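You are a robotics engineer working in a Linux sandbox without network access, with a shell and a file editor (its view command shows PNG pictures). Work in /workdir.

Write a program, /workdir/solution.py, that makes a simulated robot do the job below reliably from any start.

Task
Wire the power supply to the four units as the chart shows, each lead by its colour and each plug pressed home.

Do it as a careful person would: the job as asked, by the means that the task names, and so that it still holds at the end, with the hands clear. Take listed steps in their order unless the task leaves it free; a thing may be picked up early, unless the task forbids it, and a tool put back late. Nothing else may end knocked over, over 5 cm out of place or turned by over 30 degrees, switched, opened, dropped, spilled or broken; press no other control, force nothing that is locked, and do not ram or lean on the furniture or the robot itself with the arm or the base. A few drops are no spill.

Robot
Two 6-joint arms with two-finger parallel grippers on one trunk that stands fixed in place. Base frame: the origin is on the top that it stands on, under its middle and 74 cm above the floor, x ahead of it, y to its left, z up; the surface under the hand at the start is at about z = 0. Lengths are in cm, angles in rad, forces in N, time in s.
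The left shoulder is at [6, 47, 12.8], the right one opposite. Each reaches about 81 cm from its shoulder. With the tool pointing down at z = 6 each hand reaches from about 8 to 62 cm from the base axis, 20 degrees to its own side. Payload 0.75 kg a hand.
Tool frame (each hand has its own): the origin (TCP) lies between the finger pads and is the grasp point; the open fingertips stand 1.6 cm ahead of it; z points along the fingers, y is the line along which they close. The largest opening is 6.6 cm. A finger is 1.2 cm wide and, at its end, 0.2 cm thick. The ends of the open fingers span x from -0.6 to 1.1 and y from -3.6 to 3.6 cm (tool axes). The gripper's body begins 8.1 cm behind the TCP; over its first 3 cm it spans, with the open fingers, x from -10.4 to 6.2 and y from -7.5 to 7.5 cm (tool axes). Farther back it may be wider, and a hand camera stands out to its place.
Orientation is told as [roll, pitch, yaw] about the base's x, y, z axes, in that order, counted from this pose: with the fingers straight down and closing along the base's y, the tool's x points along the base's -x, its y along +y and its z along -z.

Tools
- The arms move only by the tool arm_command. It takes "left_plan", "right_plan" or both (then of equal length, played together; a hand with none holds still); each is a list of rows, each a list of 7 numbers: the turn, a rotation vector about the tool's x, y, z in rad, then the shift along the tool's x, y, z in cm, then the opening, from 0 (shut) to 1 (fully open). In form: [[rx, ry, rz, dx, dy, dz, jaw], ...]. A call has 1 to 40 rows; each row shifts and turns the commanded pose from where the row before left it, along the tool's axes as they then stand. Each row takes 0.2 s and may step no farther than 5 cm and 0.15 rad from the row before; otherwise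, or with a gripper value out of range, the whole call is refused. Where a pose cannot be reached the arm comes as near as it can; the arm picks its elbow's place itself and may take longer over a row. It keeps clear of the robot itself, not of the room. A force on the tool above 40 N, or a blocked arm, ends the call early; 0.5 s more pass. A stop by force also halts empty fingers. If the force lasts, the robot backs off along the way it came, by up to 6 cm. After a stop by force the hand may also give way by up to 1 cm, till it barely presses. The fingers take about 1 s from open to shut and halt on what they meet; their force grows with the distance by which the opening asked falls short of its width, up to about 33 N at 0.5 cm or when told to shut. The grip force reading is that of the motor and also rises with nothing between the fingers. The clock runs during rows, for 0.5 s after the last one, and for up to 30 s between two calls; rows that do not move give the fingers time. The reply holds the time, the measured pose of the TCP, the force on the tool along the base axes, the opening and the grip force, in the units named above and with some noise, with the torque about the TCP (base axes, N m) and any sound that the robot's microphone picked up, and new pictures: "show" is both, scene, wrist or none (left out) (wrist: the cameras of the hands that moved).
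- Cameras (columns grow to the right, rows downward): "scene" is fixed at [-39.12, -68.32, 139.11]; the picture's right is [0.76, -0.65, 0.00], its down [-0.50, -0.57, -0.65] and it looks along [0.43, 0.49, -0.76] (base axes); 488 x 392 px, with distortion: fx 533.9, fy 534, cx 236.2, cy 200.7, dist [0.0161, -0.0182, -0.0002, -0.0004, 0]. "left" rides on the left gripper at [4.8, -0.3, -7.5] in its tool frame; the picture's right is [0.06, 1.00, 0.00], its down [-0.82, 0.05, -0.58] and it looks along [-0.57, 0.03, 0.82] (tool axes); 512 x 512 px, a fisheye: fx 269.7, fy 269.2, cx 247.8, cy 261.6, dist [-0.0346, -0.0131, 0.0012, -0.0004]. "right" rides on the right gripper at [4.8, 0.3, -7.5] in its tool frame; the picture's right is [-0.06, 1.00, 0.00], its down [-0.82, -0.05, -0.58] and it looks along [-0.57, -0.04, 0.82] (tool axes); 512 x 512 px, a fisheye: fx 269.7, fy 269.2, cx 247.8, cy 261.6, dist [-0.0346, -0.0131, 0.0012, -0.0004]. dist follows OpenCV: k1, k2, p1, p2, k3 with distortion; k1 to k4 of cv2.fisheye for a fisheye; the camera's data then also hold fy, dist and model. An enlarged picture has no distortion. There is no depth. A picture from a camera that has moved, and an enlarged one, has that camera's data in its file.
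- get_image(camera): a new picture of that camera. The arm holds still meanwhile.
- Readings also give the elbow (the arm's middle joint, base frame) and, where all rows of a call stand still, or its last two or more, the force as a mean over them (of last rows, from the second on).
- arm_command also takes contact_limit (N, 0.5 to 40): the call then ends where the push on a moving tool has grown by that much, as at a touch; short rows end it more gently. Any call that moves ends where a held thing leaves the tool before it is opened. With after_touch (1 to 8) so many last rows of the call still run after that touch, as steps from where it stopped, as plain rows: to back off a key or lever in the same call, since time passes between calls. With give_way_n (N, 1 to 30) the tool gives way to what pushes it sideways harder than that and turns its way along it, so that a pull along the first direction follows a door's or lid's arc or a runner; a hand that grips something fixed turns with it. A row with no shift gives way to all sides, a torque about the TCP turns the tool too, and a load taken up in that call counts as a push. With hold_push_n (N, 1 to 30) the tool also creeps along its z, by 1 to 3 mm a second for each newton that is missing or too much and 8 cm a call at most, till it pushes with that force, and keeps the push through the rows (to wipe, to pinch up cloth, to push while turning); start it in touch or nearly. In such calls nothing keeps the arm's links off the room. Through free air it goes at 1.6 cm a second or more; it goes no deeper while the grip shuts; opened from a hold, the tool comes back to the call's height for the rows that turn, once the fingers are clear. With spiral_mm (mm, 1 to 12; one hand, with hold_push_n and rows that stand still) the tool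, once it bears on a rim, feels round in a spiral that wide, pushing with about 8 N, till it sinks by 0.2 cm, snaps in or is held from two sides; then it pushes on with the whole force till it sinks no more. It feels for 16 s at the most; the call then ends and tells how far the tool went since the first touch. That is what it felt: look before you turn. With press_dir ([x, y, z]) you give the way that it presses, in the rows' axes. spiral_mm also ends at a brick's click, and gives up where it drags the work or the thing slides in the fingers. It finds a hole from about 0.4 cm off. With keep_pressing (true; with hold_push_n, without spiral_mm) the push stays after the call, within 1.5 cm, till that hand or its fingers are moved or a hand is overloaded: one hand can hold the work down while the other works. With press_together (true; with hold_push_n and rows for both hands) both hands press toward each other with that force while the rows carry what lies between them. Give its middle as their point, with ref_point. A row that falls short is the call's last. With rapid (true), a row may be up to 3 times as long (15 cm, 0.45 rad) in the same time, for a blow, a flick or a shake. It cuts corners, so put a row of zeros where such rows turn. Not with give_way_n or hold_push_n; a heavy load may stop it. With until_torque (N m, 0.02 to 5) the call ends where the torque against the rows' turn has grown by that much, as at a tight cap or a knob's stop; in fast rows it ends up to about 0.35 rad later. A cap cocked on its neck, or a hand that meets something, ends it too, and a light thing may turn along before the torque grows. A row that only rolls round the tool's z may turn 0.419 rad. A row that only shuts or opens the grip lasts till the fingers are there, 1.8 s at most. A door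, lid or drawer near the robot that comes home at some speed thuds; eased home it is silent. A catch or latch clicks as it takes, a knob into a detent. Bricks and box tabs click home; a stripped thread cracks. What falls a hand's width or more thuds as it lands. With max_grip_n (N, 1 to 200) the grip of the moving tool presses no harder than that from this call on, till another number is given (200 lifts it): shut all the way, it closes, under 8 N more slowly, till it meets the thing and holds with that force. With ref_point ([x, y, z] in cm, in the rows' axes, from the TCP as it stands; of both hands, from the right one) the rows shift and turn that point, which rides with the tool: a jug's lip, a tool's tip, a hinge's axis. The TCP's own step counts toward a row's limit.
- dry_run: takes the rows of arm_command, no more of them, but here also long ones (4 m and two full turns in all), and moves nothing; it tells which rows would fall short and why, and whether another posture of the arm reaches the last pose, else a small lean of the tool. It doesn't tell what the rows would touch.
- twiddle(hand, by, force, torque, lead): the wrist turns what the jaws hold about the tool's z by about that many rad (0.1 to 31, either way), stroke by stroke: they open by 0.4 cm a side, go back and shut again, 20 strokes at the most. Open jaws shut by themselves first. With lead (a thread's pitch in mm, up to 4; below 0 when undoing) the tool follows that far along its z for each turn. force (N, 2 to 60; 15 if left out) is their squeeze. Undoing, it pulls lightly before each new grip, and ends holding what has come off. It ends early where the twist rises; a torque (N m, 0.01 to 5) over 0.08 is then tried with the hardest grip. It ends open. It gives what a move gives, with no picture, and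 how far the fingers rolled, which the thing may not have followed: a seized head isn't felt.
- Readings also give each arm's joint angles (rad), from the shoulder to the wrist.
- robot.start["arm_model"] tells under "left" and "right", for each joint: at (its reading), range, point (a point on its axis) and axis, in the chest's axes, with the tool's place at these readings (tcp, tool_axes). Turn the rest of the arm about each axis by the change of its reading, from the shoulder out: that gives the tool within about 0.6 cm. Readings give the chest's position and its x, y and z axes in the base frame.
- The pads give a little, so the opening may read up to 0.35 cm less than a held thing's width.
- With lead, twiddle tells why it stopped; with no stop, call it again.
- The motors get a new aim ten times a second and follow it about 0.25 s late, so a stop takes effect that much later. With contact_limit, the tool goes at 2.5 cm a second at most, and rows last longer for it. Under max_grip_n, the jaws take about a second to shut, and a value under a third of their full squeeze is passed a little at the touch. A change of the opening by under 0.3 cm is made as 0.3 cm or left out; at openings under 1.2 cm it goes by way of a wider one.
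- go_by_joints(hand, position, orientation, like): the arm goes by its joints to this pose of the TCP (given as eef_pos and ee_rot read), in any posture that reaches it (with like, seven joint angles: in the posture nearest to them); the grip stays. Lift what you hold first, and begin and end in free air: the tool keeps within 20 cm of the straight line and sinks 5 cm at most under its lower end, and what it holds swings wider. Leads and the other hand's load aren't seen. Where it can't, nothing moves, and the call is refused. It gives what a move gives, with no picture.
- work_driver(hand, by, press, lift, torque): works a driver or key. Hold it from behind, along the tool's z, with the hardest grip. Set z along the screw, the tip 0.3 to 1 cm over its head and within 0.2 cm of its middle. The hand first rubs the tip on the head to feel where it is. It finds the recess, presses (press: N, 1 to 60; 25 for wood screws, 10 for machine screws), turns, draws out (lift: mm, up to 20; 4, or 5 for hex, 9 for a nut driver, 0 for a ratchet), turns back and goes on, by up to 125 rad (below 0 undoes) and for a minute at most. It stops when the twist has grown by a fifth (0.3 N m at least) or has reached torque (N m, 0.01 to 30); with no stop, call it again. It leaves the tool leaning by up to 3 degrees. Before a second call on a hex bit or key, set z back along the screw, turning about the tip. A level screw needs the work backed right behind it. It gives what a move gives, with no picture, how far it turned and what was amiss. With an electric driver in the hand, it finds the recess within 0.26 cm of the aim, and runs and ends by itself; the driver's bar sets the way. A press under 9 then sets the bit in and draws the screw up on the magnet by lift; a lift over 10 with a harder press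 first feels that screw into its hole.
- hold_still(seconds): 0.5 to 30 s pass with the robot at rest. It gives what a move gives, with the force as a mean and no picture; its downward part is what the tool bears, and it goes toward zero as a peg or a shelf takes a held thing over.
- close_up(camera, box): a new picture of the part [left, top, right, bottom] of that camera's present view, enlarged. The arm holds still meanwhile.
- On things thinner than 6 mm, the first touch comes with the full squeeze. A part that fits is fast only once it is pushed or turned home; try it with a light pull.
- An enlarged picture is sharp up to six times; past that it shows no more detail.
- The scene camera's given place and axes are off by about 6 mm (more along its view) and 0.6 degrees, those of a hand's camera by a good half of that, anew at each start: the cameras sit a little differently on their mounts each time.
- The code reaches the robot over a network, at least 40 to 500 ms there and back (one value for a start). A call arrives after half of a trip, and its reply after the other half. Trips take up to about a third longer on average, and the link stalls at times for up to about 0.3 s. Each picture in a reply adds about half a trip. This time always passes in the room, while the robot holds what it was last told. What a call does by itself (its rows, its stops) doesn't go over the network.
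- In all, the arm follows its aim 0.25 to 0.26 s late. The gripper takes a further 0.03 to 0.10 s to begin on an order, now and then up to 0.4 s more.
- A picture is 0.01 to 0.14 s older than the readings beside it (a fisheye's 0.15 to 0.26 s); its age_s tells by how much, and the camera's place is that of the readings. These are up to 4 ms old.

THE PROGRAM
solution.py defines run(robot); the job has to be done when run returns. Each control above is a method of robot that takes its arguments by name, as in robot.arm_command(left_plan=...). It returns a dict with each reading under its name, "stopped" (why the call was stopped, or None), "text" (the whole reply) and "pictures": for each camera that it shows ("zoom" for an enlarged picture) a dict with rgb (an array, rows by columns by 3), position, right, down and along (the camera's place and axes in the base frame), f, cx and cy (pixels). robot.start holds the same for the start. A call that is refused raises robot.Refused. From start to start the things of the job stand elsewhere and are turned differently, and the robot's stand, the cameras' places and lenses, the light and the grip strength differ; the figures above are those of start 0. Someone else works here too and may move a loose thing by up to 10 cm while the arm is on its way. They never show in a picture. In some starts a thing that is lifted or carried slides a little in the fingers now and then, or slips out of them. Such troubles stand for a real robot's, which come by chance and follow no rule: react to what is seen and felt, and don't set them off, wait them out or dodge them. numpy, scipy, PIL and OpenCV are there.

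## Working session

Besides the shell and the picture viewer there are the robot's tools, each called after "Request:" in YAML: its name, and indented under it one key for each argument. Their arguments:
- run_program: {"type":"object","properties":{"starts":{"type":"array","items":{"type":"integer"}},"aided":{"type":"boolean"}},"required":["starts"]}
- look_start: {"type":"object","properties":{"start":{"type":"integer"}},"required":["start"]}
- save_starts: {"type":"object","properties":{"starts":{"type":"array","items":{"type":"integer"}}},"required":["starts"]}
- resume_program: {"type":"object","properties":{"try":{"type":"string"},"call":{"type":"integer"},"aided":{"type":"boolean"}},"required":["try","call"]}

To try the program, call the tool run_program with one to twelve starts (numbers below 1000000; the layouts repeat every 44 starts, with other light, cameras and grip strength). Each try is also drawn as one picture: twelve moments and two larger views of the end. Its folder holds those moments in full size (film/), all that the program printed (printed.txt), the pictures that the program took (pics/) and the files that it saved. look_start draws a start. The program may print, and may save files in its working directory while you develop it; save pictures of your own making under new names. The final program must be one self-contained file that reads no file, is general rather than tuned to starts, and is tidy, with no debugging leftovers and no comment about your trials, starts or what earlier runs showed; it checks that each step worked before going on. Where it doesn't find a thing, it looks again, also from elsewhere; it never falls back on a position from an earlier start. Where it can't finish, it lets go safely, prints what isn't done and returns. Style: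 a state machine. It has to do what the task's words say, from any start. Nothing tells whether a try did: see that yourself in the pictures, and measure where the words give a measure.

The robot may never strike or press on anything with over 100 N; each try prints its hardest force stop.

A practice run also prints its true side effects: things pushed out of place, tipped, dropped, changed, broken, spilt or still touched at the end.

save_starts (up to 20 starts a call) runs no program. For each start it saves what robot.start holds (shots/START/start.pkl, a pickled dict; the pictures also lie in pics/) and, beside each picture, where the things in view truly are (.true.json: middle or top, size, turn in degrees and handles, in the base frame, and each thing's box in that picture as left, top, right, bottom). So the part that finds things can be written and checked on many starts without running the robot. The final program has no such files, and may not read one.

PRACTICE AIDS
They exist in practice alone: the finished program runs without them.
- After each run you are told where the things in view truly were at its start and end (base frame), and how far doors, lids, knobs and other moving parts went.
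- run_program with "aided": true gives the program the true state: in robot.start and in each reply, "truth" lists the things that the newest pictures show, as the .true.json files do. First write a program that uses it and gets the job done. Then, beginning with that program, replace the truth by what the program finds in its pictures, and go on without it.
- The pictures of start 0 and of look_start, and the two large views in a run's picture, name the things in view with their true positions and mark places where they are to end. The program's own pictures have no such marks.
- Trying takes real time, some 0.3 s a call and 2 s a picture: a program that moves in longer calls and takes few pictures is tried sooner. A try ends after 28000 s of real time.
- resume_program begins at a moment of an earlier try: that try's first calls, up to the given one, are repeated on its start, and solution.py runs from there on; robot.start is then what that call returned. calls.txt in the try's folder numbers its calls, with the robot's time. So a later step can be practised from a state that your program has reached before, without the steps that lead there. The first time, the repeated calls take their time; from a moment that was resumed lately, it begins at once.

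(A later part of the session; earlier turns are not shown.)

```bash
cd /workdir && cat src/70_arm.py src/67_tactics.py
```

```text
# ---------------------------------------------------------------- moving an arm

SNAG_FORCE = 24.0


class Setback(Exception):
    """A step did not come off as planned."""


class Snag(Setback):
    """A move was ended by the force on the tool."""


def reading_of(reply, side):
    R = Rotation.from_euler("xyz", reply[side + "_ee_rot"]).as_matrix() @ FINGERS_DOWN
    return Pose(R, reply[side + "_eef_pos"])


def row_between(start, end, jaw):
    step = start.inverse() @ end
    return [float(value) for value in (*rotvec_of(step.R), *step.p, jaw)]


class Arm:
    """Moves one arm to true poses. aim is the commanded pose, which the soft joints trail."""

    def __init__(self, cell, side):
        self.cell, self.side = cell, side
        self.kinematics = cell.calibration.kinematics[side]
        self.aim, self.aim_is_sure = self.reading(), True
        self.jaw = min(1.0, self.opening() / FULL_OPENING)
        self.held = None

    @property
    def other(self):
        return self.cell.arms[SIDES[1 - SIDES.index(self.side)]]

    @property
    def planner(self):
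        return Planner(self.cell.room.beside(self.other.kinematics, self.other.tool()), self.kinematics)

    def reading(self):
        return reading_of(self.cell.reply, self.side)

    def joints(self):
        return np.array(self.cell.reply[self.side + "_joint angles"])[JOINTS]

    def opening(self):
        return self.cell.reply[self.side + "_opening"]

    def push(self):
        """The upward force on the tool, friction included."""
        return self.cell.reply[self.side + "_contact_force"][2]

    def tool(self):
        return self.cell.calibration.tool(self.side, self.reading(), self.joints())

    def plug(self):
        return self.held.moved(self.tool())

    def _aim_for(self, pose):
        q = self.kinematics.solve(pose.R, pose.p)[0] - self.cell.calibration.offsets(self.side)
        return self.kinematics.forward(q)[0]

    def _command(self, rows, **options):
        """Plays the rows. A stop takes the commanded poses of both arms back to where the tools are."""
        reply = self.cell.reply = self.cell.call("arm_command", **{self.side + "_plan": rows}, **options)
        self.jaw = rows[-1][6]
        if reply["stopped"] or "out of reach" in reply["text"]:
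            for arm in self.cell.arms.values():
                arm.aim, arm.aim_is_sure = arm.reading(), False
            raise (Snag if reply["stopped"] else Setback)(f"the {self.side} arm was stopped")

    def _follow(self, aims, opening=None, stride=4.0, rest=0, **options):
        """Commands the aims in turn, in rows of at most stride that ease in and out."""
        jaw = self.jaw if opening is None else opening / FULL_OPENING
        aims = [self.aim] + aims
        offsets = np.array([a.offset_to(b) for a, b in zip(aims, aims[1:])])
        lengths = np.maximum(norm(offsets[:, :3], axis=1) / stride, norm(offsets[:, 3:], axis=1) / 0.14) + 1e-6
        marks = np.r_[0, np.cumsum(lengths)]
        pace = np.ones(int(marks[-1]) + 1) if marks[-1] < 2 else np.r_[0.5, np.ones(int(marks[-1])), 0.5]
        steps = [self.aim]
        for mark in np.cumsum(pace) / pace.sum() * marks[-1]:
            k = min(np.searchsorted(marks, mark) - 1, len(lengths) - 1)
            steps.append(aims[k].nudged(offsets[k] * (mark - marks[k]) / lengths[k]))
        steps += [steps[-1]] * rest
        for first in range(0, len(steps) - 1, 40):
            part = steps[first:first + 41]
            self.aim = part[-1]
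            self._command([row_between(a, b, jaw) for a, b in zip(part, part[1:])], **options)

    def nudge(self, shift, spin=(0, 0, 0), stride=1.0, **options):
        """Shifts and turns the commanded pose (base axes)."""
        self._follow([self.aim.nudged(np.r_[shift, spin])], stride=stride, **options)

    def feel(self, shift):
        """Shifts slowly, stopping where something holds the hand back; returns whether it got through."""
        try:
            self.nudge(shift, stride=2.0, contact_limit=SNAG_FORCE)
        except Setback:
            return False
        return True

    def slip_out(self, caught=False):
        """Lifts the empty hand out from among the cords; where it catches in one, it moves aside first."""
        for attempt in range(caught, 6):
            sidesteps = self.planner.sidesteps(self.tool(), self.opening()) if attempt else []
            if len(sidesteps):
                self.feel(sidesteps[(attempt - 1) % len(sidesteps)] + 0.5 * UP)
            rise = self.planner.way_up(self.tool(), self.opening())
            if norm(rise) < 1 or self.feel(rise):
                return

    def steer(self, pose, gain=1.0, stride=1.5):
        """Moves the commanded pose by what the tool still lacks of pose."""
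        offset = gain * self.tool().offset_to(pose)
        self.nudge(offset[:3], offset[3:], stride=stride)

    def glide(self, poses, opening=None, stride=3.0, rest=0):
        """Goes straight from pose to pose, without regard to the room."""
        self._follow([self._aim_for(pose) for pose in poses], opening, stride, rest)

    def way_to(self, pose, opening=0.0, **limits):
        return self.planner.route(self.tool(), pose, max(opening, self.opening()), self.held, **limits)

    def travel(self, pose, opening=None, stride=4.0, rest=0, way=None, **limits):
        """Goes to pose by a free way."""
        way = way or self.way_to(pose, opening or 0.0, **limits)
        if way is None:
            raise Setback(f"the {self.side} arm has no free way")
        self._regain_aim()
        try:
            self.glide(way, opening, stride, rest)
        except Snag:
            if self.held is None:
                self.slip_out(caught=True)
            raise
        if norm(self.tool().p - pose.p) > 4:
            self.aim_is_sure = False
            raise Setback(f"the {self.side} arm fell short")

    def grip(self, opening):
        self._command([[0.0] * 6 + [opening / FULL_OPENING]])

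    def let_go(self):
        self.held = None
        self.relax()
        self.grip(PINCH_OPENING)
        try:
            self.nudge(self.planner.retreat(self.tool()), stride=2.0)
        except Setback:
            self.relax()
        self.slip_out()

    def holds(self, thinnest=0.1, thickest=FULL_OPENING):
        return self.jaw == 0 and thinnest < self.opening() < thickest

    def holds_plug(self):
        return self.holds(0.95, 1.35)

    def reckoning(self, view):
        """Takes places as the view shows them to where the arm's own readings put them."""
        return self.tool() @ self.cell.calibration.mount(self.side) @ view.pose.inverse()

    def relax(self):
        """Takes the commanded pose back to where the tool is, so that it no longer presses."""
        if not self.aim_is_sure:
            try:
                self._command([[0.0] * 3 + (-0.15 * UP @ self.tool().R).tolist() + [self.jaw]] * 4, contact_limit=0.5)
            except Setback:
                return
        self._follow([self.reading()], stride=0.5)

    def lean(self, more, offset):
        """Presses down by so many newtons more while the commanded pose also moves by offset."""
        step = offset + self.kinematics.give(self.joints(), -more * UP)
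        self.nudge(step[:3], step[3:], stride=0.5)

    def bear_down(self, over, force, lowest):
        """Presses down with that force, kept plumb over that pose, unless the tool sinks to the height lowest."""
        for _ in range(5):
            lacking = force - self.push()
            if self.tool().p[2] < lowest or lacking < 2.0:
                return
            self.lean(min(lacking, 6.5), 0.8 * self.tool().offset_to(over) * [1, 1, 0, 1, 1, 1])

    def _regain_aim(self):
        """Names the commanded pose outright where a stop has reset it or the wrist has flipped over."""
        read = self.reading()
        q = self.kinematics.solve(read.R, read.p)[0]
        if self.aim_is_sure and np.abs(q - self.joints()).max() < 0.5:
            return
        try:
            self.cell.reply = self.cell.call(
                "go_by_joints", hand=self.side, position=read.p.tolist(), like=np.insert(q, 2, 0.0).tolist(),
                orientation=Rotation.from_matrix(read.R @ FINGERS_DOWN).as_euler("xyz").tolist())
            self.aim, self.aim_is_sure = read, True
        except self.cell.robot.Refused:
            pass


# ---------------------------------------------------------------- planning for a lead

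# A plug that is held this high and leans bends its cord to the lower side; the twin hangs free, this far aside.
HANG_HEIGHT, HANG_ASIDE = 31.0, 6.5
# The cord keeps that bend, so the plug comes down to its socket in the plane of its lean. The ways of doing so: the
# lean, how far from the socket the twin meets the table, and the cost. The cord then draws the twin in a little.
DESCENTS, LANDING_REACH = np.array([(rad(50), 24.0, 0.0), (rad(30), 24.0, 0.6), (rad(50), 20.5, 1.2)]), 17.0
RELAY_COST, FOOT_LIFT, UNIT_OPENING, UNIT_GRIP_DEPTH = 7.0, 1.8, 6.2, 1.2
Plan = namedtuple("Plan", "cost side plug grasp socket spot lift overhang", defaults=(None, None, None, 0.0))
Delivery = namedtuple("Delivery", "cost seat descent twin", defaults=(None, None))
Lift = namedtuple("Lift", "cost side grip tilt")


def awkwardness(angle):
    """Grasps near this angle keep the hand off the cord and give its camera a good view of pin and socket."""
    return ((angle - rad(52)) / rad(14 if angle < rad(52) else 9)) ** 2


def hanging_length(lean):
    """From the middle of a plug that leans so far from upright down to the tip of its hanging twin."""
    return CORD_LENGTH + 2 * PIN_TIP + RELIEF_END * np.cos(lean) - 6 * (1 - np.sin(lean / 2))


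def descending(held, home, R, bearings, ways, share):
    """The tool's axes and places with that share of each descent still to go; R are its axes with the plug at home."""
    leans, reaches = ways[:, :1], ways[:, 1:2]
    R = Rotation.from_rotvec(share * leans * np.cross(UP, level(bearings))).as_matrix() @ R
    end = home.centre + (HOVER + 2.5) * UP
    start = end * [1, 1, 0] + (reaches - HANG_ASIDE) * level(bearings) + hanging_length(leans) * UP
    return R, end + share * (start - end) - R @ held.centre


class Tactics:
    """Decides which arm takes which plug of a lead, and whether to a socket or first to a handier spot."""

    def __init__(self, room, colour, sockets, foot=None):
        self.room, self.colour, self.sockets, self.foot = room, colour, sockets, foot
        self.open = [number for number in sockets if number not in room.seated]
        self.kinematics = room.calibration.kinematics
        self.cleared, self.spots, self.landings = room.supposing(colour, []), {}, {}

    def _partner(self, number):
        return sum(self.sockets) - number

    def _crowding(self, places):
        """The cost of letting a plug lie at each of the places."""
        free = self.cleared.distance(places + BODY_RADIUS * UP)
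        cost = 4 * np.clip(1 - (free - 3) / 5, 0, 1) ** 2 + 3 * np.clip(1 - self.cleared.to_cords(places) / 5, 0, 1)
        return np.where((free > 3) & self.room.on_bench(places), cost, np.inf)

    def _seatings(self, planner, number, held):
        partner = self._partner(number)
        return planner.seatings(number, held, partner if partner in planner.room.seated else None)

    def _readiness(self, room, places, headings, numbers):
        """The cost of getting a plug that lies so into one of the sockets, straight away or by way of a relay."""
        best = np.full(len(places), 20.0)
        for planner in (Planner(room, kinematics) for kinematics in self.kinematics.values()):
            for angle in SEATING_ANGLES[2:]:
                grasping = planner.lying_costs(places, headings, angle) + awkwardness(angle)
                for number in numbers:
                    costs, R, p = self._seatings(planner, number, lying_grasp(angle)[1])
                    if self._partner(number) in room.seated:
                        costs = costs + carrying_cost(room.socket(self._partner(number)), places[:, None],
                                                      -level(headings)[:, None], p, cord_side(R))
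                    best = np.minimum(best, grasping + costs.min(axis=-1))
            for angle in rad([90, -90]):
                best = np.minimum(best, planner.lying_costs(places, headings, angle) + RELAY_COST)
        return best

    # ------------------------------------------------------------ straight to a socket

    def _landings(self, number):
        """The best places and headings for the twin while the first plug goes into that socket, and their costs.

        They keep the cord stretched, as a slack loop topples and drags the twin along, and allow for its straying."""
        bearings = np.arange(36) * np.pi / 18

        def ring(reach, swing=0.0):
            return self.room.socket(number) * [1, 1, 0] + reach * level(bearings + swing)

        places = ring(LANDING_REACH)
        costs = self._crowding(places) + 0.4 * np.minimum(self._crowding(ring(DESCENTS[0, 1])), 8) \
            + sum(1.5 * np.clip(1 - self.room.to_base(ring(13.0, swing) + UP) / 3, 0, 1) for swing in (-0.4, 0, 0.4))
        free = np.isfinite(costs)
        skews = rad([-40, -20, 0, 20, 40])
        ready = self._readiness(self.room.supposing(self.colour, [], number), np.repeat(places[free], 5, axis=0),
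                                (bearings[free, None] + skews).ravel(), [self._partner(number)])
        costs[free] += 0.6 * ready.reshape(-1, 5).mean(axis=1)
        best = np.argsort(costs)[:16]
        return places[best], bearings[best], costs[best]

    def deliveries(self, side, tool, held, number):
        """Tool poses for seating the held plug and, if its twin hangs from it, for coming down; the best first."""
        planner = Planner(self.cleared, self.kinematics[side])
        costs, R, p = self._seatings(planner, number, held)
        if len(self.open) == 1:
            costs += carrying_cost(self.room.socket(self._partner(number)), tool.p, cord_side(tool.R), p, cord_side(R))
        if len(self.open) == 1 or np.isinf(costs.min()):
            return [Delivery(costs[k], Pose(R[k], p[k])) for k in np.argsort(costs) if np.isfinite(costs[k])]
        if number not in self.landings:
            self.landings[number] = self._landings(number)
        k, j, way = np.indices((len(R), len(self.landings[number][0]), len(DESCENTS))).reshape(3, -1)
        places, bearings, landing_costs = (values[j] for values in self.landings[number])
        skews = np.abs(wrapped(bearings - heading_of(cord_side(R[k]))))
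        stages = [descending(held, self.room.home(number), R[k], bearings, DESCENTS[way], share)
                  for share in (1.0, 0.75, 0.5, 0.25, 0.0)]
        stages.insert(0, (stages[0][0], stages[0][1] * [1, 1, 0] + HANG_HEIGHT * UP))
        totals = costs[k] + landing_costs + DESCENTS[way, 2] * (1 + skews) + 0.5 * skews ** 2 + winding_cost(skews)
        likely = np.argsort(totals + 0.15 * sum(planner.strain(*stage) for stage in stages))[:30]
        totals = totals[likely] + 0.15 * sum(planner.cost(axes[likely], at[likely], cords=self.cleared.cords(), room=1.5)
                                             for axes, at in stages)
        return sorted((Delivery(total, Pose(R[k[n]], p[k[n]]), [Pose(axes[n], at[n]) for axes, at in stages],
                                Plug(places[n] + BODY_RADIUS * UP, level(bearings[n])))
                       for n, total in zip(likely, totals) if np.isfinite(total)), key=by_cost)

    def _grasps(self, plugs, angles):
        for side, plug in itertools.product(SIDES, plugs):
            for grasp in Planner(self.room, self.kinematics[side]).grasps(plug, angles):
                yield side, plug, grasp

    def direct_plans(self):
        """Plans for seating a plug straight away, which takes a deep grasp."""
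        plans = []
        for side, plug, grasp in self._grasps(self.room.loose[self.colour], SEATING_ANGLES):
            held = plug.moved(grasp.pose.inverse())
            for number in self.open if bite(held) > 0.48 else ():
                plans += [Plan(grasp.cost + awkwardness(grasp.angle) + delivery.cost, side, plug, grasp, number)
                          for delivery in self.deliveries(side, grasp.pose, held, number)[:1]]
        return plans

    # ------------------------------------------------------------ to another spot on the table

    def _spots(self, plug):
        """Places and headings within the cord's easy reach, and the cost of laying the plug down so.

        A cord that runs round a foot is drawn out till it is too short for that."""
        twin = self.room.twin(self.colour, plug) or plug
        reaches = [12.0, 15.0, 18.0, 20.0] if self.foot is None else [18.0, 21.0, 24.0]
        grid = np.meshgrid(np.arange(24) * np.pi / 12, reaches, rad([-75, -50, -25, 0, 25, 50, 75]))
        bearings, reach, skews = (values.ravel() for values in grid)
        places, headings = twin.at(RELIEF_END) * [1, 1, 0] + reach[:, None] * level(bearings), bearings + skews
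        costs = self._crowding(places) + 0.04 * norm(places - plug.centre, axis=1) + 0.5 * np.abs(skews) \
            + 0.3 * angle_between(level(headings), plug.axis) + 0.15 * np.abs(reach - 18)
        costs[(norm(places - plug.centre, axis=1) < 4) & (angle_between(level(headings), plug.axis) < 0.7)] = np.inf
        if self.foot is not None:
            detour = norm(twin.at(RELIEF_END) - self.foot) \
                + norm(places + RELIEF_END * level(headings) - self.foot, axis=1) - CORD_LENGTH
            costs += np.where(detour > -2, 1.5 * np.clip(2 - detour, 0, None), np.inf)
        best = np.argsort(costs)[:min(300, np.isfinite(costs).sum())]
        places, headings, costs = places[best], headings[best], costs[best]
        return places, headings, costs + (self.foot is None) * self._readiness(self.cleared, places, headings, self.open)

    def resting_place(self, side, plug, angle, overhang=0.0):
        """The cost of the best spot for a plug that is grasped at that angle, so far behind it, and the plug there."""
        if plug not in self.spots:
            self.spots[plug] = self._spots(plug)
        places, headings, costs = self.spots[plug]
        planner = Planner(self.cleared, self.kinematics[side])
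        costs = costs + planner.lying_costs(places - overhang * level(headings), headings, angle)
        if not np.isfinite(costs).any():
            return np.inf, None
        k = np.argmin(costs)
        return costs[k], Plug(places[k] + BODY_RADIUS * UP, level(headings[k]))

    def relay_plans(self):
        plans = []
        for side, plug, grasp in self._grasps(self.room.loose[self.colour], CARRYING_ANGLES):
            cost, spot = self.resting_place(side, plug, grasp.angle)
            plans += [] if spot is None else [Plan(grasp.cost + cost, side, plug, grasp, spot=spot)]
        return plans

    def tugging_plans(self, plug, run, usable):
        """Plans for moving the plug by its cord, which runs so from it and may be taken at the usable points."""
        plans = []
        for k in np.flatnonzero(usable[1:12]) + 1:
            piece, overhang = Plug(run[k], run[k - 1] - run[k + 1]), k - RELIEF_END
            for side, _, grasp in self._grasps([piece], CARRYING_ANGLES[1:]):
                cost, spot = self.resting_place(side, plug, grasp.angle, overhang)
                if spot is not None:
                    plans.append(Plan(grasp.cost + cost + 0.4 * k, side, plug, grasp, spot=spot, overhang=overhang))
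        return plans

    # ------------------------------------------------------------ out from behind a foot

    def _lifts(self):
        """Holds on a unit that tilt the foot off the table: a front foot about the rear ones, a rear foot sideways."""
        base = self.room.calibration.base()
        x, y, _ = base.local(self.foot)
        column = np.sign(x) * COLUMNS[-1]
        place, hinge = ([-column, -7.9], [x, -y, 0]) if y < 0 else ([column, -2.1], [-x, y, 0])
        lever = np.array([x, y, 0]) - hinge
        R = turn(np.cross(lever, UP) * FOOT_LIFT / (lever @ lever))
        tilt = Pose(R, hinge - R @ hinge)
        for side, yaw, pitch in itertools.product(SIDES, rad([90, -90]), rad([-40, -20, 0, 20, 40])):
            R = tool_axes(yaw, pitch)
            grip = Pose(R, np.r_[place, TOP - UNIT_GRIP_DEPTH / 2] - (FINGERTIP - UNIT_GRIP_DEPTH / 2) * R[:, 2])
            poses = stacked([(base @ grip).shifted(height * UP) for height in (2.5, APPROACH)])
            cost = Planner(self.room, self.kinematics[side]).cost(*poses, UNIT_OPENING, self.room.cords()).sum()
            if np.isfinite(cost):
                yield Lift(cost + 2 * pitch ** 2, side, grip, tilt)

    def freeing_plans(self):
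        """Plans in which one hand tilts the base while the other draws the lead out."""
        plans, lifts = [], sorted(self._lifts(), key=by_cost)
        for lift in itertools.chain(*([lift for lift in lifts if lift.side == side][:2] for side in SIDES)):
            room = self.room.beside(self.kinematics[lift.side], self.room.calibration.base() @ lift.grip)
            plans += [plan._replace(cost=plan.cost + lift.cost, lift=lift)
                      for plan in Tactics(room, self.colour, self.sockets, self.foot).relay_plans()
                      if plan.side != lift.side]
        return plans
```

```bash
cd /workdir && cat src/65_planner.py src/60_room.py
```

```text
# ---------------------------------------------------------------- planning for one arm

# A grasp's angle lies between the fingers and the plug's pin, which then points to the camera's side.
SEATING_ANGLES = rad([28, 36, 44, 52, 58, 64])
CARRYING_ANGLES = rad([40, 52, 70, 90, 105, -70, -90, -105])
NARROW_OPENING, PINCH_OPENING, FULL_OPENING = 1.9, 2.6, 6.6
FINGERTIP, APPROACH, BACK_OFF, RELIEF_GRIP, HOVER, TETHER = 1.6, 7.0, 4.0, -1.93, 3.7, 20.0
Grasp = namedtuple("Grasp", "cost pose angle opening")


def by_cost(option):
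    return option[0]


def stacked(poses):
    return np.array([pose.R for pose in poses]), np.array([pose.p for pose in poses])


def grasp_pose(plug, closing, angle, opening=PINCH_OPENING):
    """The tool round the plug, closing about along the given line, as deep as what it rests on lets it go."""
    y = unit(closing - (closing @ plug.axis) * plug.axis)
    if abs(plug.axis[2]) < 0.6 and abs(y[2]) < 0.2:
        flat = unit(np.cross(UP, plug.axis))
        y = flat * np.sign(flat @ y)
    z = np.cos(angle) * plug.axis + np.sin(angle) * np.cross(plug.axis, y)
    R = np.column_stack([np.cross(y, z), y, z])
    middle = plug.at(-0.15)
    lowest = middle[2] - plug.floor + min(-0.6 * R[2, 0], 0.8 * R[2, 0]) - abs(y[2]) * opening / 2
    depth = np.clip((lowest + 0.1) / max(-z[2], 0.1), 0.0, 0.55)
    return Pose(R, middle - (FINGERTIP - depth) * z)


def lying_grasp(angle):
    """The grasp of a plug that lies on the table at the origin, pointing along x, and that plug as it is held."""
    plug = Plug(BODY_RADIUS * UP, [1, 0, 0])
    pose = grasp_pose(plug, np.array([0, -np.sign(angle), 0]), angle)
    return pose, plug.moved(pose.inverse())


def grasp_angle(held):
    return np.arctan2(held.axis[0], held.axis[2])


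def bite(held):
    """How far the fingertips' corners reach beyond the held plug's axis."""
    onward = np.sign(held.axis[0]) * np.cross(held.axis, [0.0, 1.0, 0.0])
    return np.max((FINGER_HULL[:2] - held.centre) @ onward)


def held_by_relief(angle):
    """The plug in the tool's frame with the fingertips round its strain relief, where they bear on its shoulder."""
    axis = np.array([np.sin(angle), 0.0, np.cos(angle)])
    return Plug(np.array([0.45, 0.0, 1.3]) - RELIEF_GRIP * axis, axis)


def seating_pose(held, plug, turned):
    """The tool's pose, near the axes turned, that puts the held plug (tool frame) where plug is."""
    R = turn_onto(turned @ held.axis, plug.axis) @ turned
    return Pose(R, plug.centre - R @ held.centre)


def cord_side(R):
    """The level direction in which the cord leaves a hand that holds a plug with its pin to the camera's side."""
    return unit(np.cross(R[..., 1], UP))


def winding_cost(angle):
    """A cord that is drawn this far round from the cord's side wraps the fingers and hides the pin."""
    return np.clip((np.abs(angle) - rad(60)) / rad(40), 0, 4) ** 2


def carrying_cost(anchor, start, start_side, end, end_side):
    """The cost of the winding that a cord tied at anchor gets on the direct way from start to end."""
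    swing = wrapped(heading_of(anchor - end) - heading_of(anchor - start))
    wound = wrapped(heading_of(anchor - start) - heading_of(start_side)) + swing \
        - wrapped(heading_of(end_side) - heading_of(start_side))
    return winding_cost(wound) + 0.3 * winding_cost(swing)


class Planner:
    """Rates tool poses and ways between them for one arm; the lower a cost the better, inf is impossible."""

    def __init__(self, room, kinematics):
        self.room, self.kinematics = room, kinematics

    def slack(self, R, p):
        """How far the arm is from being stretched, from a joint's end and from a straight wrist; 1 is ample."""
        q, _, _, spare = self.kinematics.solve(R, p)
        to_limit = np.minimum(q - self.kinematics.low, self.kinematics.high - q).min(axis=-1)
        return np.stack([(spare - 1.2) / 6.5, (to_limit - 0.06) / 0.35, (q[..., 4] - 0.15) / 0.45], axis=-1)

    def strain(self, R, p):
        slack = self.slack(R, p)
        return np.where(slack.min(axis=-1) > 0.1, 1.5 * np.sum(np.clip(1 - slack, 0, 1) ** 2, axis=-1), np.inf)

    def _balls(self, R, p, opening, held):
        balls = hand_balls(opening, held)
        _, elbow, wrist, _ = self.kinematics.solve(R, p)
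        forearm = wrist[:, None] + np.array([0.2, 0.4, 0.6, 0.8])[:, None] * (elbow - wrist)[:, None]
        centres = np.concatenate([p[:, None] + np.einsum("nij,bj->nbi", R, balls[:, :3]), forearm], axis=1)
        return centres, np.r_[balls[:, 3], [FOREARM_RADIUS] * 4]

    def clearance(self, R, p, opening, held=None, but=None):
        """How far the hand stays from hard things; the fingers' ends alone may reach the table or the base's top."""
        centres, radii = self._balls(R, p, opening, held)
        centres[..., 2] += np.where(radii < 1.0, np.where(centres[..., 2] > TOP - 0.3, 0.7, 0.0), 0.0)
        above = centres[..., 2] + np.where(radii < 1.0, 1.0, 0.0)
        return (np.minimum(self.room.distance(centres, but), above) - radii).min(axis=1)

    def drop(self, pose, opening, held):
        """How far the hand can sink from pose before it or the held plug meets something."""
        depths = np.arange(0.0, pose.p[2] + 1, 0.5)
        gaps = self.clearance(*stacked([pose.shifted(-depth * UP) for depth in depths]), opening, held)
        return depths[np.argmax(gaps < 1.5)]

    def brushing(self, R, p, opening, cords):
        """Roughly how many cm of the cords the hand would push aside."""
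        raised = np.concatenate([cord[cord[:, 2] > 1.5] for cord in cords] + [np.zeros((0, 3))])
        if not len(raised):
            return np.zeros(len(p))
        centres, radii = self._balls(R, p, opening, None)
        gaps = (cdist(centres.reshape(-1, 3), raised).reshape(len(p), -1, len(raised)) - radii[:, None]).min(axis=1)
        return np.clip(1 - gaps / 2, 0, 1.5).sum(axis=1)

    def cost(self, R, p, opening=PINCH_OPENING, cords=(), but=None, room=0.25):
        total = self.strain(R, p)
        able = np.isfinite(total)
        if able.any():
            spare = self.clearance(R[able], p[able], opening, but=but) - room
            total[able] += np.where(spare > 0, 1 / (0.3 + np.clip(spare, 0, 3)), np.inf) \
                + 0.27 * self.brushing(R[able], p[able], opening, cords)
        return total

    def allows(self, pose, opening, but=None):
        """Whether a pose that has come about unplanned will just do."""
        R, p = stacked([pose])
        return self.slack(R, p).min() > 0 and self.clearance(R, p, opening, but=but)[0] > -0.15

    def _with_access(self, R, p, shifts, opening, cords, but):
        """The cost of poses that the hand also has to reach from the shifted ones."""
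        costs = self.cost(R, p, opening, cords, but)
        for shift in shifts:
            able = np.isfinite(costs)
            if able.any():
                costs[able] += 0.3 * self.cost(R[able], (p + shift)[able], opening, cords, but)
        return costs

    def grasp_costs(self, R, p, opening=PINCH_OPENING, but=None):
        return self._with_access(R, p, (-APPROACH * R[..., 2], 5 * UP), opening, self.room.cords(), but)

    def lying_costs(self, places, headings, angle):
        """The cost of that grasp for plugs lying at the places."""
        pose, spins = lying_grasp(angle)[0], turns_about(UP, headings)
        return self.grasp_costs(spins @ pose.R, places + spins @ pose.p)

    def grasps(self, plug, angles):
        """The best grasp of the plug at each of the angles that has one."""
        flat, other = across(plug.axis)
        closings = [np.cos(a) * flat + np.sin(a) * other for a in np.arange(24) * np.pi / 12]

        def best(angle, opening):
            poses = [grasp_pose(plug, closing, angle, opening) for closing in closings]
            R, p = stacked(poses)
            bites = np.array([bite(plug.moved(pose.inverse())) for pose in poses])
            lowest = p[:, 2] + FINGERTIP * R[:, 2, 2] - np.abs(R[:, 2, 1]) * opening / 2
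            usable = (lowest > plug.floor - 0.2) & (bites > min(0.3, plug.centre[2])) & (R[:, 2, 2] < -0.35)
            costs = np.where(usable, 2 * np.abs(R[:, 2, 1]) + 10 * np.clip(0.6 - bites, 0, None), np.inf)
            if usable.any():
                costs[usable] += self.grasp_costs(R[usable], p[usable], opening, plug.centre)
            return Grasp(costs.min() + PINCH_OPENING - opening, poses[costs.argmin()], angle, opening)

        found = [min(best(angle, PINCH_OPENING), best(angle, NARROW_OPENING), key=by_cost) for angle in angles]
        return [grasp for grasp in found if np.isfinite(grasp.cost)]

    def seatings(self, number, held, partner=None):
        """Costs, axes and places of the tool, all round the socket, with the held plug pressed home.

        A plug that stands under the fingers hides the socket from the hand's camera."""
        home = self.room.home(number)
        R = turns_about(UP, np.arange(36) * np.pi / 18) @ turn_onto(held.axis, -UP)
        p = home.centre - R @ held.centre
        cords = self.room.cords() + ([] if partner is None else [cord_between(home, self.room.home(partner))])
        costs = self._with_access(R, p, (2 * HOVER * UP, -APPROACH * R[..., 2]), PINCH_OPENING, cords, home.centre)
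        for other in set(self.room.seated) - {number}:
            way = self.room.socket(number) - self.room.socket(other)
            costs += 12 * (norm(way) < 8) * np.clip(1.5 - angle_between(way, cord_side(R)) / rad(15), 0, 1)
        return costs, R, p

    def retreat(self, pose):
        """The shift that takes the open fingers off a plug: along them if it can, so that no cord stays hooked."""
        back, inward = -pose.R[:, 2], unit((self.kinematics.shoulder - pose.p) * [1, 1, 0])
        shifts = np.array([BACK_OFF * back + 0.5 * UP, 2 * back + 3 * UP, 4 * UP + inward, 3 * (UP + inward)])
        return shifts[np.argmax(np.isfinite(self.strain(np.array([pose.R] * len(shifts)), pose.p + shifts)))]

    def way_up(self, pose, opening):
        """The shift that lifts the hand out from among the cords, or as far as the arm can."""
        R, p = stacked([self._raised(pose.R, pose.p, pose.p[2] + rise) for rise in np.arange(0.0, 17.0, 2.0)])
        beyond_reach = np.r_[np.isinf(self.strain(R, p))[1:], True]
        return p[np.argmax((self.brushing(R, p, opening, self.room.cords()) < 1) | beyond_reach)] - pose.p

    def sidesteps(self, pose, opening):
        """Free level shifts for a hand that has caught in the cords, those that lead out of them first."""
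        shifts = 6 * level(np.arange(8) * np.pi / 4)
        R = np.array([pose.R] * len(shifts))
        costs = sum(self.cost(R, pose.p + share * shifts, opening, self.room.cords(), room=0.0) for share in (0.5, 1))
        return shifts[np.argsort(costs)[:np.isfinite(costs).sum()]]

    def _leg(self, start, end, style):
        """Tool poses from start to end: straight, by the joints, or straight but turned as by the joints."""
        q0, q1 = (self.kinematics.solve(pose.R, pose.p)[0] for pose in (start, end))
        offset = start.offset_to(end)
        count = int(max(norm(offset[:3]) / 3, norm(offset[3:]) / 0.13,
                        0 if style == "straight" else np.abs(q1 - q0).max() / 0.13)) + 1
        shares = np.arange(1, count + 1) / count
        if style == "straight":
            return [start.nudged(offset * share) for share in shares]
        swung = [self.kinematics.forward(q0 + (q1 - q0) * share)[0] for share in shares[:-1]] + [end]
        if style == "joints":
            return swung
        return [Pose(pose.R, start.p + offset[:3] * share) for pose, share in zip(swung, shares)]

    def _raised(self, R, p, height):
        """The pose lifted to that height, and drawn in toward the shoulder where the arm is too short for that."""
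        if height <= p[2]:
            return Pose(R, p)
        p = np.array([p[0], p[1], height])
        lacking = max(0.0, 3.0 - self.kinematics.solve(R, p)[3])
        return Pose(R, p + 1.5 * lacking * unit((self.kinematics.shoulder - p) * [1, 1, 0]))

    def _ways(self, start, goal, heights, bulge):
        """Ways that rise to one of the heights, cross, bulging forward, and come down; the hand may turn as it rises."""
        def crossing(first):
            poses = self._leg(first, last, style)
            detours = bulge * np.sin(np.linspace(0, np.pi, len(poses) + 1)[1:])
            return [pose.shifted([detour, 0, 0]) for pose, detour in zip(poses, detours)] \
                + self._leg(last, goal, "straight")

        clear = start.shifted(4 * UP)
        for height, style in itertools.product(heights, ("straight", "turned", "joints")):
            above, last = self._raised(start.R, start.p, height), self._raised(goal.R, goal.p, height)
            yield self._leg(start, above, "straight") + crossing(above)
            if height > clear.p[2] + 4:
                for R in (goal.R, turn_onto(start.R[:, 2], -UP) @ start.R):
                    above = self._raised(R, start.p, height)
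                    yield self._leg(start, clear, "straight") + self._leg(clear, above, style) + crossing(above)

    def route(self, start, goal, opening, held=None, anchor=None, heights=(0, 12, 15, 19, 24, 30, 36), bulge=0.0):
        """The best free way from start to goal, with the held plug's cord ending at anchor; None if there is none.

        An anchor above the base's top is a seated plug, which must not be pulled at."""
        ends = self.clearance(*stacked([start, goal]), opening, held)
        if ends[1] < -0.5:
            return None
        cords, best, least = self.room.cords(), None, np.inf
        for poses in self._ways(start, goal, heights, bulge):
            R, p = stacked([start] + poses)
            slack, steps = self.slack(R, p), np.diff(self.kinematics.solve(R, p)[0], axis=0)
            if np.any(slack < np.minimum(slack[0], 0) - 0.03) or np.abs(steps).max() > 0.45:
                continue
            needed = np.minimum(1.2, np.minimum(ends[0] + 0.1 * norm(p - start.p, axis=1),
                                                ends[1] + 0.1 * norm(p - goal.p, axis=1)) - 0.4)
            gaps = self.clearance(R, p, opening, held)
            if np.any(gaps < needed):
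                continue
            sweeps = norm(np.diff(p[:, :2], axis=0), axis=1) + 12 * norm(np.diff(R, axis=0), axis=(1, 2))
            cost = 0.1 * len(poses) + 0.06 * np.sum(np.clip(4 - gaps, 0, 4) ** 2) \
                + self.brushing(R[1:], p[1:], opening, cords) @ (0.1 + 0.15 * sweeps)
            if anchor is not None:
                stretch = norm(p + R @ held.at(RELIEF_END) - anchor, axis=1)
                if anchor[2] > TOP + 2 and stretch.max() > max(TETHER + 3, stretch[0] + 0.5):
                    continue
                cost += np.clip(stretch - TETHER + 1, 0, None).sum()
                wound = wrapped(heading_of(anchor - p) - heading_of(held.axis[0] * cord_side(R)))
                cost += winding_cost(np.unwrap(wound)).max()
            if cost < least:
                best, least = poses, cost
        if best is None and bulge < 10:
            return self.route(start, goal, opening, held, anchor, heights, bulge + 6)
        return best

    def viewpoints(self, start, target, distance, mount, taken=(), pitches=(42, 20, 0, -20)):
        """Costs and tool poses that show target from that far, unlike the sight lines taken; the handiest first."""
        sight = np.array([-np.sin(rad(18)), 0.0, np.cos(rad(18))])
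        R = np.array([tool_axes(yaw, pitch) for yaw in np.arange(12) * np.pi / 6 for pitch in rad(pitches)])
        eyes = target - distance * R @ sight
        p = eyes - R @ mount.p
        now = self.kinematics.solve(start.R, start.p)[0]
        costs = self.cost(R, p, FULL_OPENING, self.room.cords() * 3, room=2.0) \
            + 0.4 * np.abs(self.kinematics.solve(R, p)[0] - now).max(axis=1) + 0.02 * norm(p - start.p, axis=1) \
            + 3 * np.array([behind_blocks(self.room.calibration.base(), eye, target) for eye in eyes])
        for line in taken:
            costs += 6 * np.clip(1 - angle_between(target - eyes, line) / rad(35), 0, 1)
        return [(costs[k], Pose(R[k], p[k])) for k in np.argsort(costs) if np.isfinite(costs[k])]


# ---------------------------------------------------------------- what the hand must keep clear of

# Balls that fill the hand: x, y, z in tool axes and radius. A finger's y counts from its pad.
FINGER_BALLS = np.array([(x, y, z, r) for xs, y, z, r in (
    ((-0.3, 0.45), 0.05, 1.3, 0.3), ((-0.45, 0.6), 0.2, 0.45, 0.45), ((-0.7, 0.7), 0.35, -0.6, 0.65),
    ((-1.0, 0.9), 0.65, -2.0, 0.9), ((-1.4, 1.2), 1.3, -3.9, 1.25), ((-0.7, 0.6), 1.6, -6.0, 1.4)) for x in xs])
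HAND_BALLS = np.array([(x, y, -8.25, 1.35) for x in (-2.2, 1.4) for y in np.linspace(-6.3, 6.3, 7)]
                      + [(x, y, z, 1.9) for x, z in ((-9.0, -11.3), (-7.0, -12.6), (-9.2, -13.0)) for y in (-0.8, 0.8)]
                      + [(4.9, 0, -8.0, 1.45), (3.3, 0, -9.2, 1.1), (-4.5, 0, -11.0, 1.6)]
                      + [(0, 0, -11.5, 3.3), (0, 0, -15.5, 3.3), (0, 0, -20.0, 4.0)])
BULK_BALLS = np.array([(0, y, z, r) for ys, z, r in (((-2.5, 2.5), -1.0, 2.0), ((-3.5, 3.5), -5.0, 3.0),
                                                     ((-5.0, 0.0, 5.0), -8.5, 3.2)) for y in ys]
                      + [(4.5, 0, -8.0, 2.0), (-7.5, 0, -12.0, 3.8), (0, 0, -13.5, 4.0), (0, 0, -20.0, 4.5)])
FOREARM_RADIUS = 4.0

# This far to the right of the base's middle the bench holds things of other jobs, up to this height.
WORKPLACE_END, CLUTTER = 42.0, 10.0


def hand_balls(opening, held=None):
    balls = [(FINGER_BALLS + [0, opening / 2, 0, 0]) * [1, side, 1, 1] for side in (1, -1)] + [HAND_BALLS]
    if held is not None:
        balls.append(np.c_[held.at(np.array([-1.8, -0.7, 0.7, 2.0])), [0.4, 0.65, 0.65, 0.3]])
    return np.vstack(balls)


def arm_bulk(kinematics, pose):
    """A few large balls round the hand and the forearm, as the other arm has to mind them."""
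    _, elbow, wrist, _ = kinematics.solve(pose.R, pose.p)
    return np.vstack([np.c_[pose(BULK_BALLS[:, :3]), BULK_BALLS[:, 3]],
                      np.c_[np.linspace(wrist, elbow, 6), np.full(6, FOREARM_RADIUS)]]) + [0, 0, 0, 1.5]


def beyond(excess):
    """Distance to a solid, from how far a point lies beyond each of its faces."""
    return norm(np.maximum(excess, 0), axis=-1) + np.minimum(excess.max(axis=-1), 0)


class Room:
    """The machine base, the chart, the robot's own stands and the leads, as far as they are known."""

    def __init__(self, calibration):
        self.calibration, self.chart = calibration, None
        self.seated, self.other_arm = {}, np.zeros((0, 4))
        self.loose = {colour: [] for colour in HUES}
        self.stands = [(0.0, 0.0, 5.7, 10.5), (-1.0, 0.0, 3.2, 40.0)]
        for kinematics in calibration.kinematics.values():
            x, y, _ = kinematics.shoulder
            self.stands += [(x, y, 12.0, 12.0), (x, y, 9.0, 18.0), (x - 10, y, 10.0, 10.0), (x - 19, y, 11.0, 10.0)]

    def supposing(self, colour, loose, number=None):
        """The room as it would be with that lead's loose plugs elsewhere, and one more in the socket number."""
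        room = copy.copy(self)
        room.loose = {**self.loose, colour: loose}
        room.seated = self.seated if number is None else {**self.seated, number: colour}
        return room

    def beside(self, kinematics, pose):
        """The room with that arm in it, its tool at pose."""
        room = copy.copy(self)
        room.other_arm = arm_bulk(kinematics, pose)
        return room

    def socket(self, number):
        return self.calibration.base()(SOCKETS[number])

    def home(self, number):
        """A plug as it sits when it is pressed home in that socket."""
        return Plug(self.socket(number) + (PIN_TIP - HOME_DEPTH) * UP, -UP)

    def plugs(self, colour):
        return [self.home(number) for number, own in self.seated.items() if own == colour] + self.loose[colour]

    def cords(self, colours=HUES):
        """The runs that the cords may take; the arch between two seated plugs may have flopped to either side."""
        runs = []
        for colour in colours:
            if len(self.plugs(colour)) == 2:
                run = cord_between(*self.plugs(colour))
                flops = turns_about(unit(run[-1] - run[0]), rad([-70, 0, 70]))
                runs += [run] if self.loose[colour] else list(run[0] + (run[1::2] - run[0]) @ flops)
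        return runs

    def twin(self, colour, plug):
        return next((other for other in self.plugs(colour) if other is not plug), None)

    def foot_within(self, run, margin):
        """The foot of the base that stands inside the cord's loop or within margin of it; None if there is none."""
        for foot in self.calibration.base()(FEET):
            inside = cv2.pointPolygonTest(run[:, None, :2].astype(np.float32), foot[:2].tolist(), True)
            if inside > -margin and norm(run[[0, -1]] - foot, axis=1).sum() < CORD_LENGTH and run[:, 2].min() < 2:
                return foot
        return None

    def under_plate(self, points):
        return np.all(np.abs(self.calibration.base().local(points)) < BLOCKS[1, 1], axis=-1)

    def on_bench(self, points):
        """Whether the points lie well off the left arm's stand and the bench's edges, which pass behind and beside it."""
        x, y, _ = np.moveaxis(points - self.calibration.kinematics["left"].shoulder, -1, 0)
        return (x > -2) & (y < 2) & (np.hypot(x, y) > 20)

    def to_base(self, points):
        local = self.calibration.base().local(points)[..., None, :]
        return beyond(np.maximum(BLOCKS[:, 0] - local, local - BLOCKS[:, 1])).min(axis=-1)

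    def to_chart(self, points):
        """Until the chart has been seen, all the space behind the base is kept free for it."""
        chart = self.chart or self.calibration.base() @ Pose(p=[0, BLOCKS[1, 1, 1] - CHART_FRONT, 0])
        x, y, z = np.moveaxis(chart.local(points), -1, 0)
        face = np.maximum(z * np.cos(CHART_LEAN) - (y - CHART_FRONT) * np.sin(CHART_LEAN), z - CHART_HEIGHT)
        return beyond(np.stack([np.abs(x) - CHART_HALF_WIDTH * (1 if self.chart else 2), face], axis=-1))

    def to_cords(self, points, colours=HUES):
        return cdist(points, np.concatenate(self.cords(colours) + [np.full((1, 3), 1e3)])).min(axis=1)

    def distance(self, points, but=None):
        """From the points to the nearest hard thing other than the table and the plug at the place but.

        A loose plug rolls aside, so only its core counts."""
        points = np.asarray(points, float)
        nearest = np.minimum(self.to_base(points), self.to_chart(points))
        along = self.calibration.base().local(points)[..., 0]
        nearest = np.minimum(nearest, beyond(np.stack([WORKPLACE_END - along, points[..., 2] - CLUTTER], axis=-1)))
        for x, y, radius, height in self.stands:
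            excess = np.stack([norm(points[..., :2] - [x, y], axis=-1) - radius, points[..., 2] - height], axis=-1)
            nearest = np.minimum(nearest, beyond(excess))
        to_arm = cdist(points.reshape(-1, 3), self.other_arm[:, :3]) - self.other_arm[:, 3]
        nearest = np.minimum(nearest, to_arm.min(axis=1, initial=np.inf).reshape(nearest.shape))
        for plug in itertools.chain(*map(self.plugs, HUES)):
            if but is None or norm(plug.centre - but) > 1.1:
                along = np.clip((points - plug.centre) @ plug.axis, -1.7, 1.3)
                radius = BODY_RADIUS if plug.centre[2] > TOP else 0.25
                nearest = np.minimum(nearest, norm(points - plug.at(along), axis=-1) - radius)
        return nearest
```

```bash
cd /workdir && cat dev/brief.sh dev/span.sh; dev/span.sh 027_start7 118 158 200 | uniq | head -70
```

```text
#!/bin/bash
# brief trace of a run
grep -E "plan (left|right)|SETBACK|landing|landed|== regrip|== verify|Error|Trace|raised|base (up|down)|snaps|snag|HEARD (pop|thud|rip)|== inspect" /workdir/runs/$1/say.txt | sed -e "s/'stops so far[^']*',\? \?//" -e "s/snaps.*wall/wall/" -e 's/  */ /g' -e 's/hand out of reach, approached as far as the arm can//' -e 's/(the readings are from after the stop); the commanded pose is now the//' -e 's/landed \[([^)]*)\]/landed/' | cut -c1-${2:-150}
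#!/bin/bash
# span.sh RUN first last [width]
awk -v a=$2 -v b=$3 '{n=substr($1,2,length($1)-2)+0; if (n>=a && n<=b) print}' /workdir/runs/$1/say.txt | sed -e "s/'stops so far[^']*',\? \?//" -e 's/  */ /g' | cut -c1-${4:-210}
[118] look left marks 7 tool [25.35 11.24 8.9 ] resid [-0. -0.01 -0.01]
[119] held [0.03 0.03 0.91] ax[ 0.87 -0. 0.5 ] s0.96 change 0.10 world [25.1 10.51 8.4 ] ax[ 0. 0.03 -1. ] s0.96 tip [0.18 0.16 1.58] TRUE [21.6, -6.1, 1.7] y-53 t48 [25.4, 10.4, 8.3] y-38 t4
[120] nudge [-0.14 -0.12 -0.66] tip [ 0.03 -0.03 0.92] F [ 1.8 -0.7 3.9] 1.16
[121] nudge [-0.03 0.03 -0.39] tip [ 0.04 -0.1 0.62] F [ 2. -1.5 4.1] 1.16
[122] nudge [-0.03 0.07 -0.28] tip [-0.05 -0.05 0.29] F [ 1.5 -1.6 3.8] 1.16
[122] bear 13.0 [25.18 11.15 7.29]
[123] nudge [-0.06 0.3 -0.61] tip [-0. -0.01 0.06] F [ 1.1 -3.5 5. ] 1.16
[124] nudge [-0.11 0.26 -0.61] tip [ 0. 0.02 -0.15] F [ 1.7 -6.5 10. ] 1.16
[125] nudge [-0.05 0.1 -0.28] tip [ 0.02 0.03 -0.27] F [ 1.6 -5.5 11.2] 1.16
[125] pecked 0.27
[125] == press yellow t=202 wall=555
[125] bear 23.0 [25.18 11.15 7.29]
[126] nudge [-0.13 0.23 -0.61] tip [ 0.03 0.01 -0.42] F [-1.8 -3.6 16. ] 1.16
[127] nudge [-0.14 0.25 -0.61] tip [ 0.02 0.05 -0.58] F [ 0.5 -6.8 15.1] 1.16
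[128] HEARD snap
[128] nudge [-0.14 0.22 -0.61] tip [ 0.04 0.07 -0.83] F [ 3.6 -5.9 22.6] 1.16
[129] relax [] [25.22 11.21 6.49] [-2.2 1.4 -0.2]
[129] == release yellow t=207 wall=579
[130] relax [] [25.22 11.21 6.49] [-3.1 0.6 -0.6]
[131] grip 2.6 2.56 [25.19 11.24 6.46]
[132] == choose_lead yellow t=210 wall=589
[132] == find_plugs yellow t=210 wall=589
[135] look right marks 15 tool [ 19.24 -13.2 12.03] resid [-0.06 -0.09 -0.13]
[137] look right marks 0 tool [18.19 -3.86 13.83] resid [ 0. 0. -0.]
[137] note red ['[35.1 3.07 0.7 ] ax[-0.98 -0.07 0.17] s0.96', '[35.92 -0.87 0.57] ax[-0.99 -0.15 0.08] s0.92'] 2 TRUE [35.5, 3.0, 0.7] y97 t90 [36.0, -1.1, 0.7] y97 t90
[137] note blue ['[31.4 49.4 0.89] ax[-0.96 -0.15 0.24] s0.86', '[31.8 53.45 0.94] ax[-0.94 -0.23 0.25] s0.84'] 0 TRUE [32.8, 53.7, 0.7] y83 t90 [32.3, 49.6, 0.7] y83 t90
[137] note yellow ['[21.62 -5.81 1.15] ax[-0.56 -0.71 -0.43] s0.98'] 1 TRUE [22.0, -5.9, 1.2] y-39 t63 [25.3, 10.3, 6.0] y-37 t2
[137] note green ['[26.35 -8.95 0.62] ax[-1. 0.07 0.04] s0.95', '[ 25.97 -13.14 0.7 ] ax[-1. 0.09 0.03] s0.94'] 2 TRUE [26.6, -9.1, 0.7] y85 t90 [26.2, -13.2, 0.7] y85 t90
[137] == make_plan yellow t=221 wall=610
[137] plan left 52 cost 4.1 yellow [21.62 -5.81 1.15] C 
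[137] == pick yellow t=221 wall=610
[140] loose [21.67 -5.81 1.19] ax[-0.53 -0.7 -0.49] s0.97 inhand [0.08 0.49 8.46] F 3.9 TRUE [21.9, -5.9, 1.2] y-34 t64 [25.3, 10.3, 6.0] y-37 t2
[142] loose [21.64 -5.76 1. ] ax[-0.55 -0.73 -0.41] s0.97 inhand [ 0.39 -0.1 4.22] F 2.7 TRUE [21.9, -5.9, 1.2] y-34 t64 [25.3, 10.3, 6.0] y-37 t2
[147] loose [21.81 -5.72 0.92] ax[-0.59 -0.76 -0.27] s0.96 inhand [-0.03 -0.05 1.41] F 2.7 TRUE [22.1, -5.9, 1.1] y-31 t70 [25.3, 10.3, 6.0] y-37 t2
[150] loose [21.89 -5.7 0.64] ax[-0.56 -0.82 -0.07] s0.96 inhand [-0.12 -0.22 0.8 ] F 4.8 TRUE [22.1, -5.9, 0.9] y-26 t80 [25.3, 10.3, 6.0] y-37 t2
[153] loose [21.9 -5.76 0.64] ax[-0.54 -0.83 -0.15] s0.97 inhand [ 0.01 -0.16 0.88] F 3.2 TRUE [22.2, -5.9, 0.8] y-24 t83 [25.3, 10.3, 6.0] y-37 t2
[154] grip 0.0 1.16 [22.01 -5.32 1.43]
[155] picked 1.16 [ 0.01 -0.16 0.88] ax[ 0.81 -0.03 0.58] s0.97
[155] == carry yellow t=242 wall=687
[156] !! SETBACK carry the left arm fell short []
[156] == recover yellow t=249 wall=725
[157] relax ["stopped in row 2 (left hand): the force on the tool changed by as much as was asked; the commanded pose now lies on the row's line, as far along as the tool got"] [30.68 13.81 10.61] [-2
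[158] == relay yellow t=251 wall=738
```

```bash
cd /workdir && ls runs/027_start7 | head; sed -n 155,160p runs/027_start7/calls.txt | cut -c1-300; cat dev/rows.py | head -40; python dev/rows.py 027_start7 155 157 2 | cut -c1-200 | head -40
```

```text
calls.txt
film
film.png
log.pkl
pics
printed.txt
say.txt
snaps.pkl
solution.py
155 242.0 s arm_command
156 248.8 s arm_command
157 249.8 s arm_command
158 250.8 s arm_command
159 252.4 s go_by_joints
160 257.3 s arm_command
# python dev/rows.py run first last : commanded path of these calls
exec(open('/workdir/dev/load.py').read())
first,d=pickle.load(open(f'/workdir/runs/{sys.argv[1]}/log.pkl','rb'))
for i in range(int(sys.argv[2]),int(sys.argv[3])+1):
    n,kw,r=d[i-1]; prev=next(x[2] for x in d[i-2::-1] if 'left_eef_pos' in x[2])
    side=next((s for s in SIDES if s+'_plan' in kw),None)
    print(i,n,side,{k:v for k,v in kw.items() if not k.endswith('_plan')})
    if side:
        p=reading_of(prev,side)
        for k,row in enumerate(kw[side+'_plan']):
            p=p@Pose(turn(row[:3]),row[3:6])
            if k%int(sys.argv[4] if len(sys.argv)>4 else 1)==0 or k==len(kw[side+'_plan'])-1: print('    ',k+1,p.p,'z',p.R[:,2],'x',p.R[:,0])
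    if 'left_eef_pos' in r:
        for s in ([side] if side else SIDES): print('  ->',s,r[s+'_eef_pos'],'F',r[s+'_contact_force'],'M',r[s+'_moment'],'q',r[s+'_joint angles'],r['stopped'])
155 arm_command left {}
     1 [21.77 -5.99  1.97] z [-0.22 -0.38 -0.9 ] x [-0.57 -0.7   0.43]
     3 [21.77 -6.04  4.63] z [-0.22 -0.38 -0.9 ] x [-0.57 -0.7   0.43]
     4 [21.77 -6.05  5.3 ] z [-0.22 -0.38 -0.9 ] x [-0.57 -0.7   0.43]
  -> left [21.78, -5.64, 3.99] F [0.4, -1.4, -8.1] M [-0.27, -0.05, 0.13] q [1.152, 0.613, 0.0, 1.367, 0.445, 0.949, 1.838] None
156 arm_command left {}
     1 [21.79 -5.42  5.17] z [-0.22 -0.33 -0.92] x [-0.56 -0.73  0.4 ]
     3 [21.81 -5.64 10.01] z [-0.22 -0.33 -0.92] x [-0.56 -0.73  0.4 ]
     5 [23.63 -3.73  9.68] z [-0.25 -0.32 -0.91] x [-0.74 -0.54  0.39]
     7 [25.3  -1.77  9.34] z [-0.28 -0.31 -0.91] x [-0.87 -0.3   0.38]
     9 [26.81  0.2   9.09] z [-0.32 -0.31 -0.9 ] x [-0.94 -0.04  0.35]
     11 [28.15  2.17  8.92] z [-0.35 -0.32 -0.88] x [-0.93  0.22  0.29]
     13 [29.34  4.12  8.83] z [-0.39 -0.33 -0.86] x [-0.86  0.47  0.21]
     15 [30.39  6.05  8.82] z [-0.42 -0.34 -0.84] x [-0.73  0.67  0.09]
     17 [31.31  7.94  8.87] z [-0.45 -0.37 -0.82] x [-0.57  0.82 -0.06]
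     19 [32.12  9.79  9.  ] z [-0.47 -0.39 -0.79] x [-0.37  0.9  -0.23]
     21 [32.82 11.59  9.19] z [-0.49 -0.42 -0.76] x [-0.17  0.9  -0.4 ]
     23 [33.43 13.34  9.43] z [-0.51 -0.46 -0.73] x [ 0.04  0.83 -0.55]
     25 [33.97 15.03  9.73] z [-0.52 -0.5  -0.69] x [ 0.24  0.7  -0.68]
     27 [34.43 16.67 10.07] z [-0.53 -0.54 -0.66] x [ 0.42  0.51 -0.75]
     29 [34.57 17.37  8.36] z [-0.53 -0.55 -0.64] x [ 0.48  0.43 -0.76]
  -> left [31.02, 13.95, 9.66] F [-6.3, -16.9, 0.3] M [-0.02, 0.28, -0.06] q [0.548, 0.428, 0.0, 1.698, 0.869, 1.452, -2.251] None
157 arm_command left {'contact_limit': 0.5}
     1 [31.03 13.95  9.51] z [-0.6  -0.52 -0.61] x [ 0.5   0.35 -0.79]
     3 [31.05 13.95  9.21] z [-0.6  -0.52 -0.61] x [ 0.5   0.35 -0.79]
     4 [31.06 13.96  9.06] z [-0.6  -0.52 -0.61] x [ 0.5   0.35 -0.79]
  -> left [30.56, 13.45, 9.71] F [-2.8, -2.1, -0.6] M [-0.1, -0.16, 0.31] q [0.564, 0.429, 0.0, 1.696, 0.873, 1.45, -2.248] stopped in row 2 (left hand): the force on the tool changed by as much as wa
```

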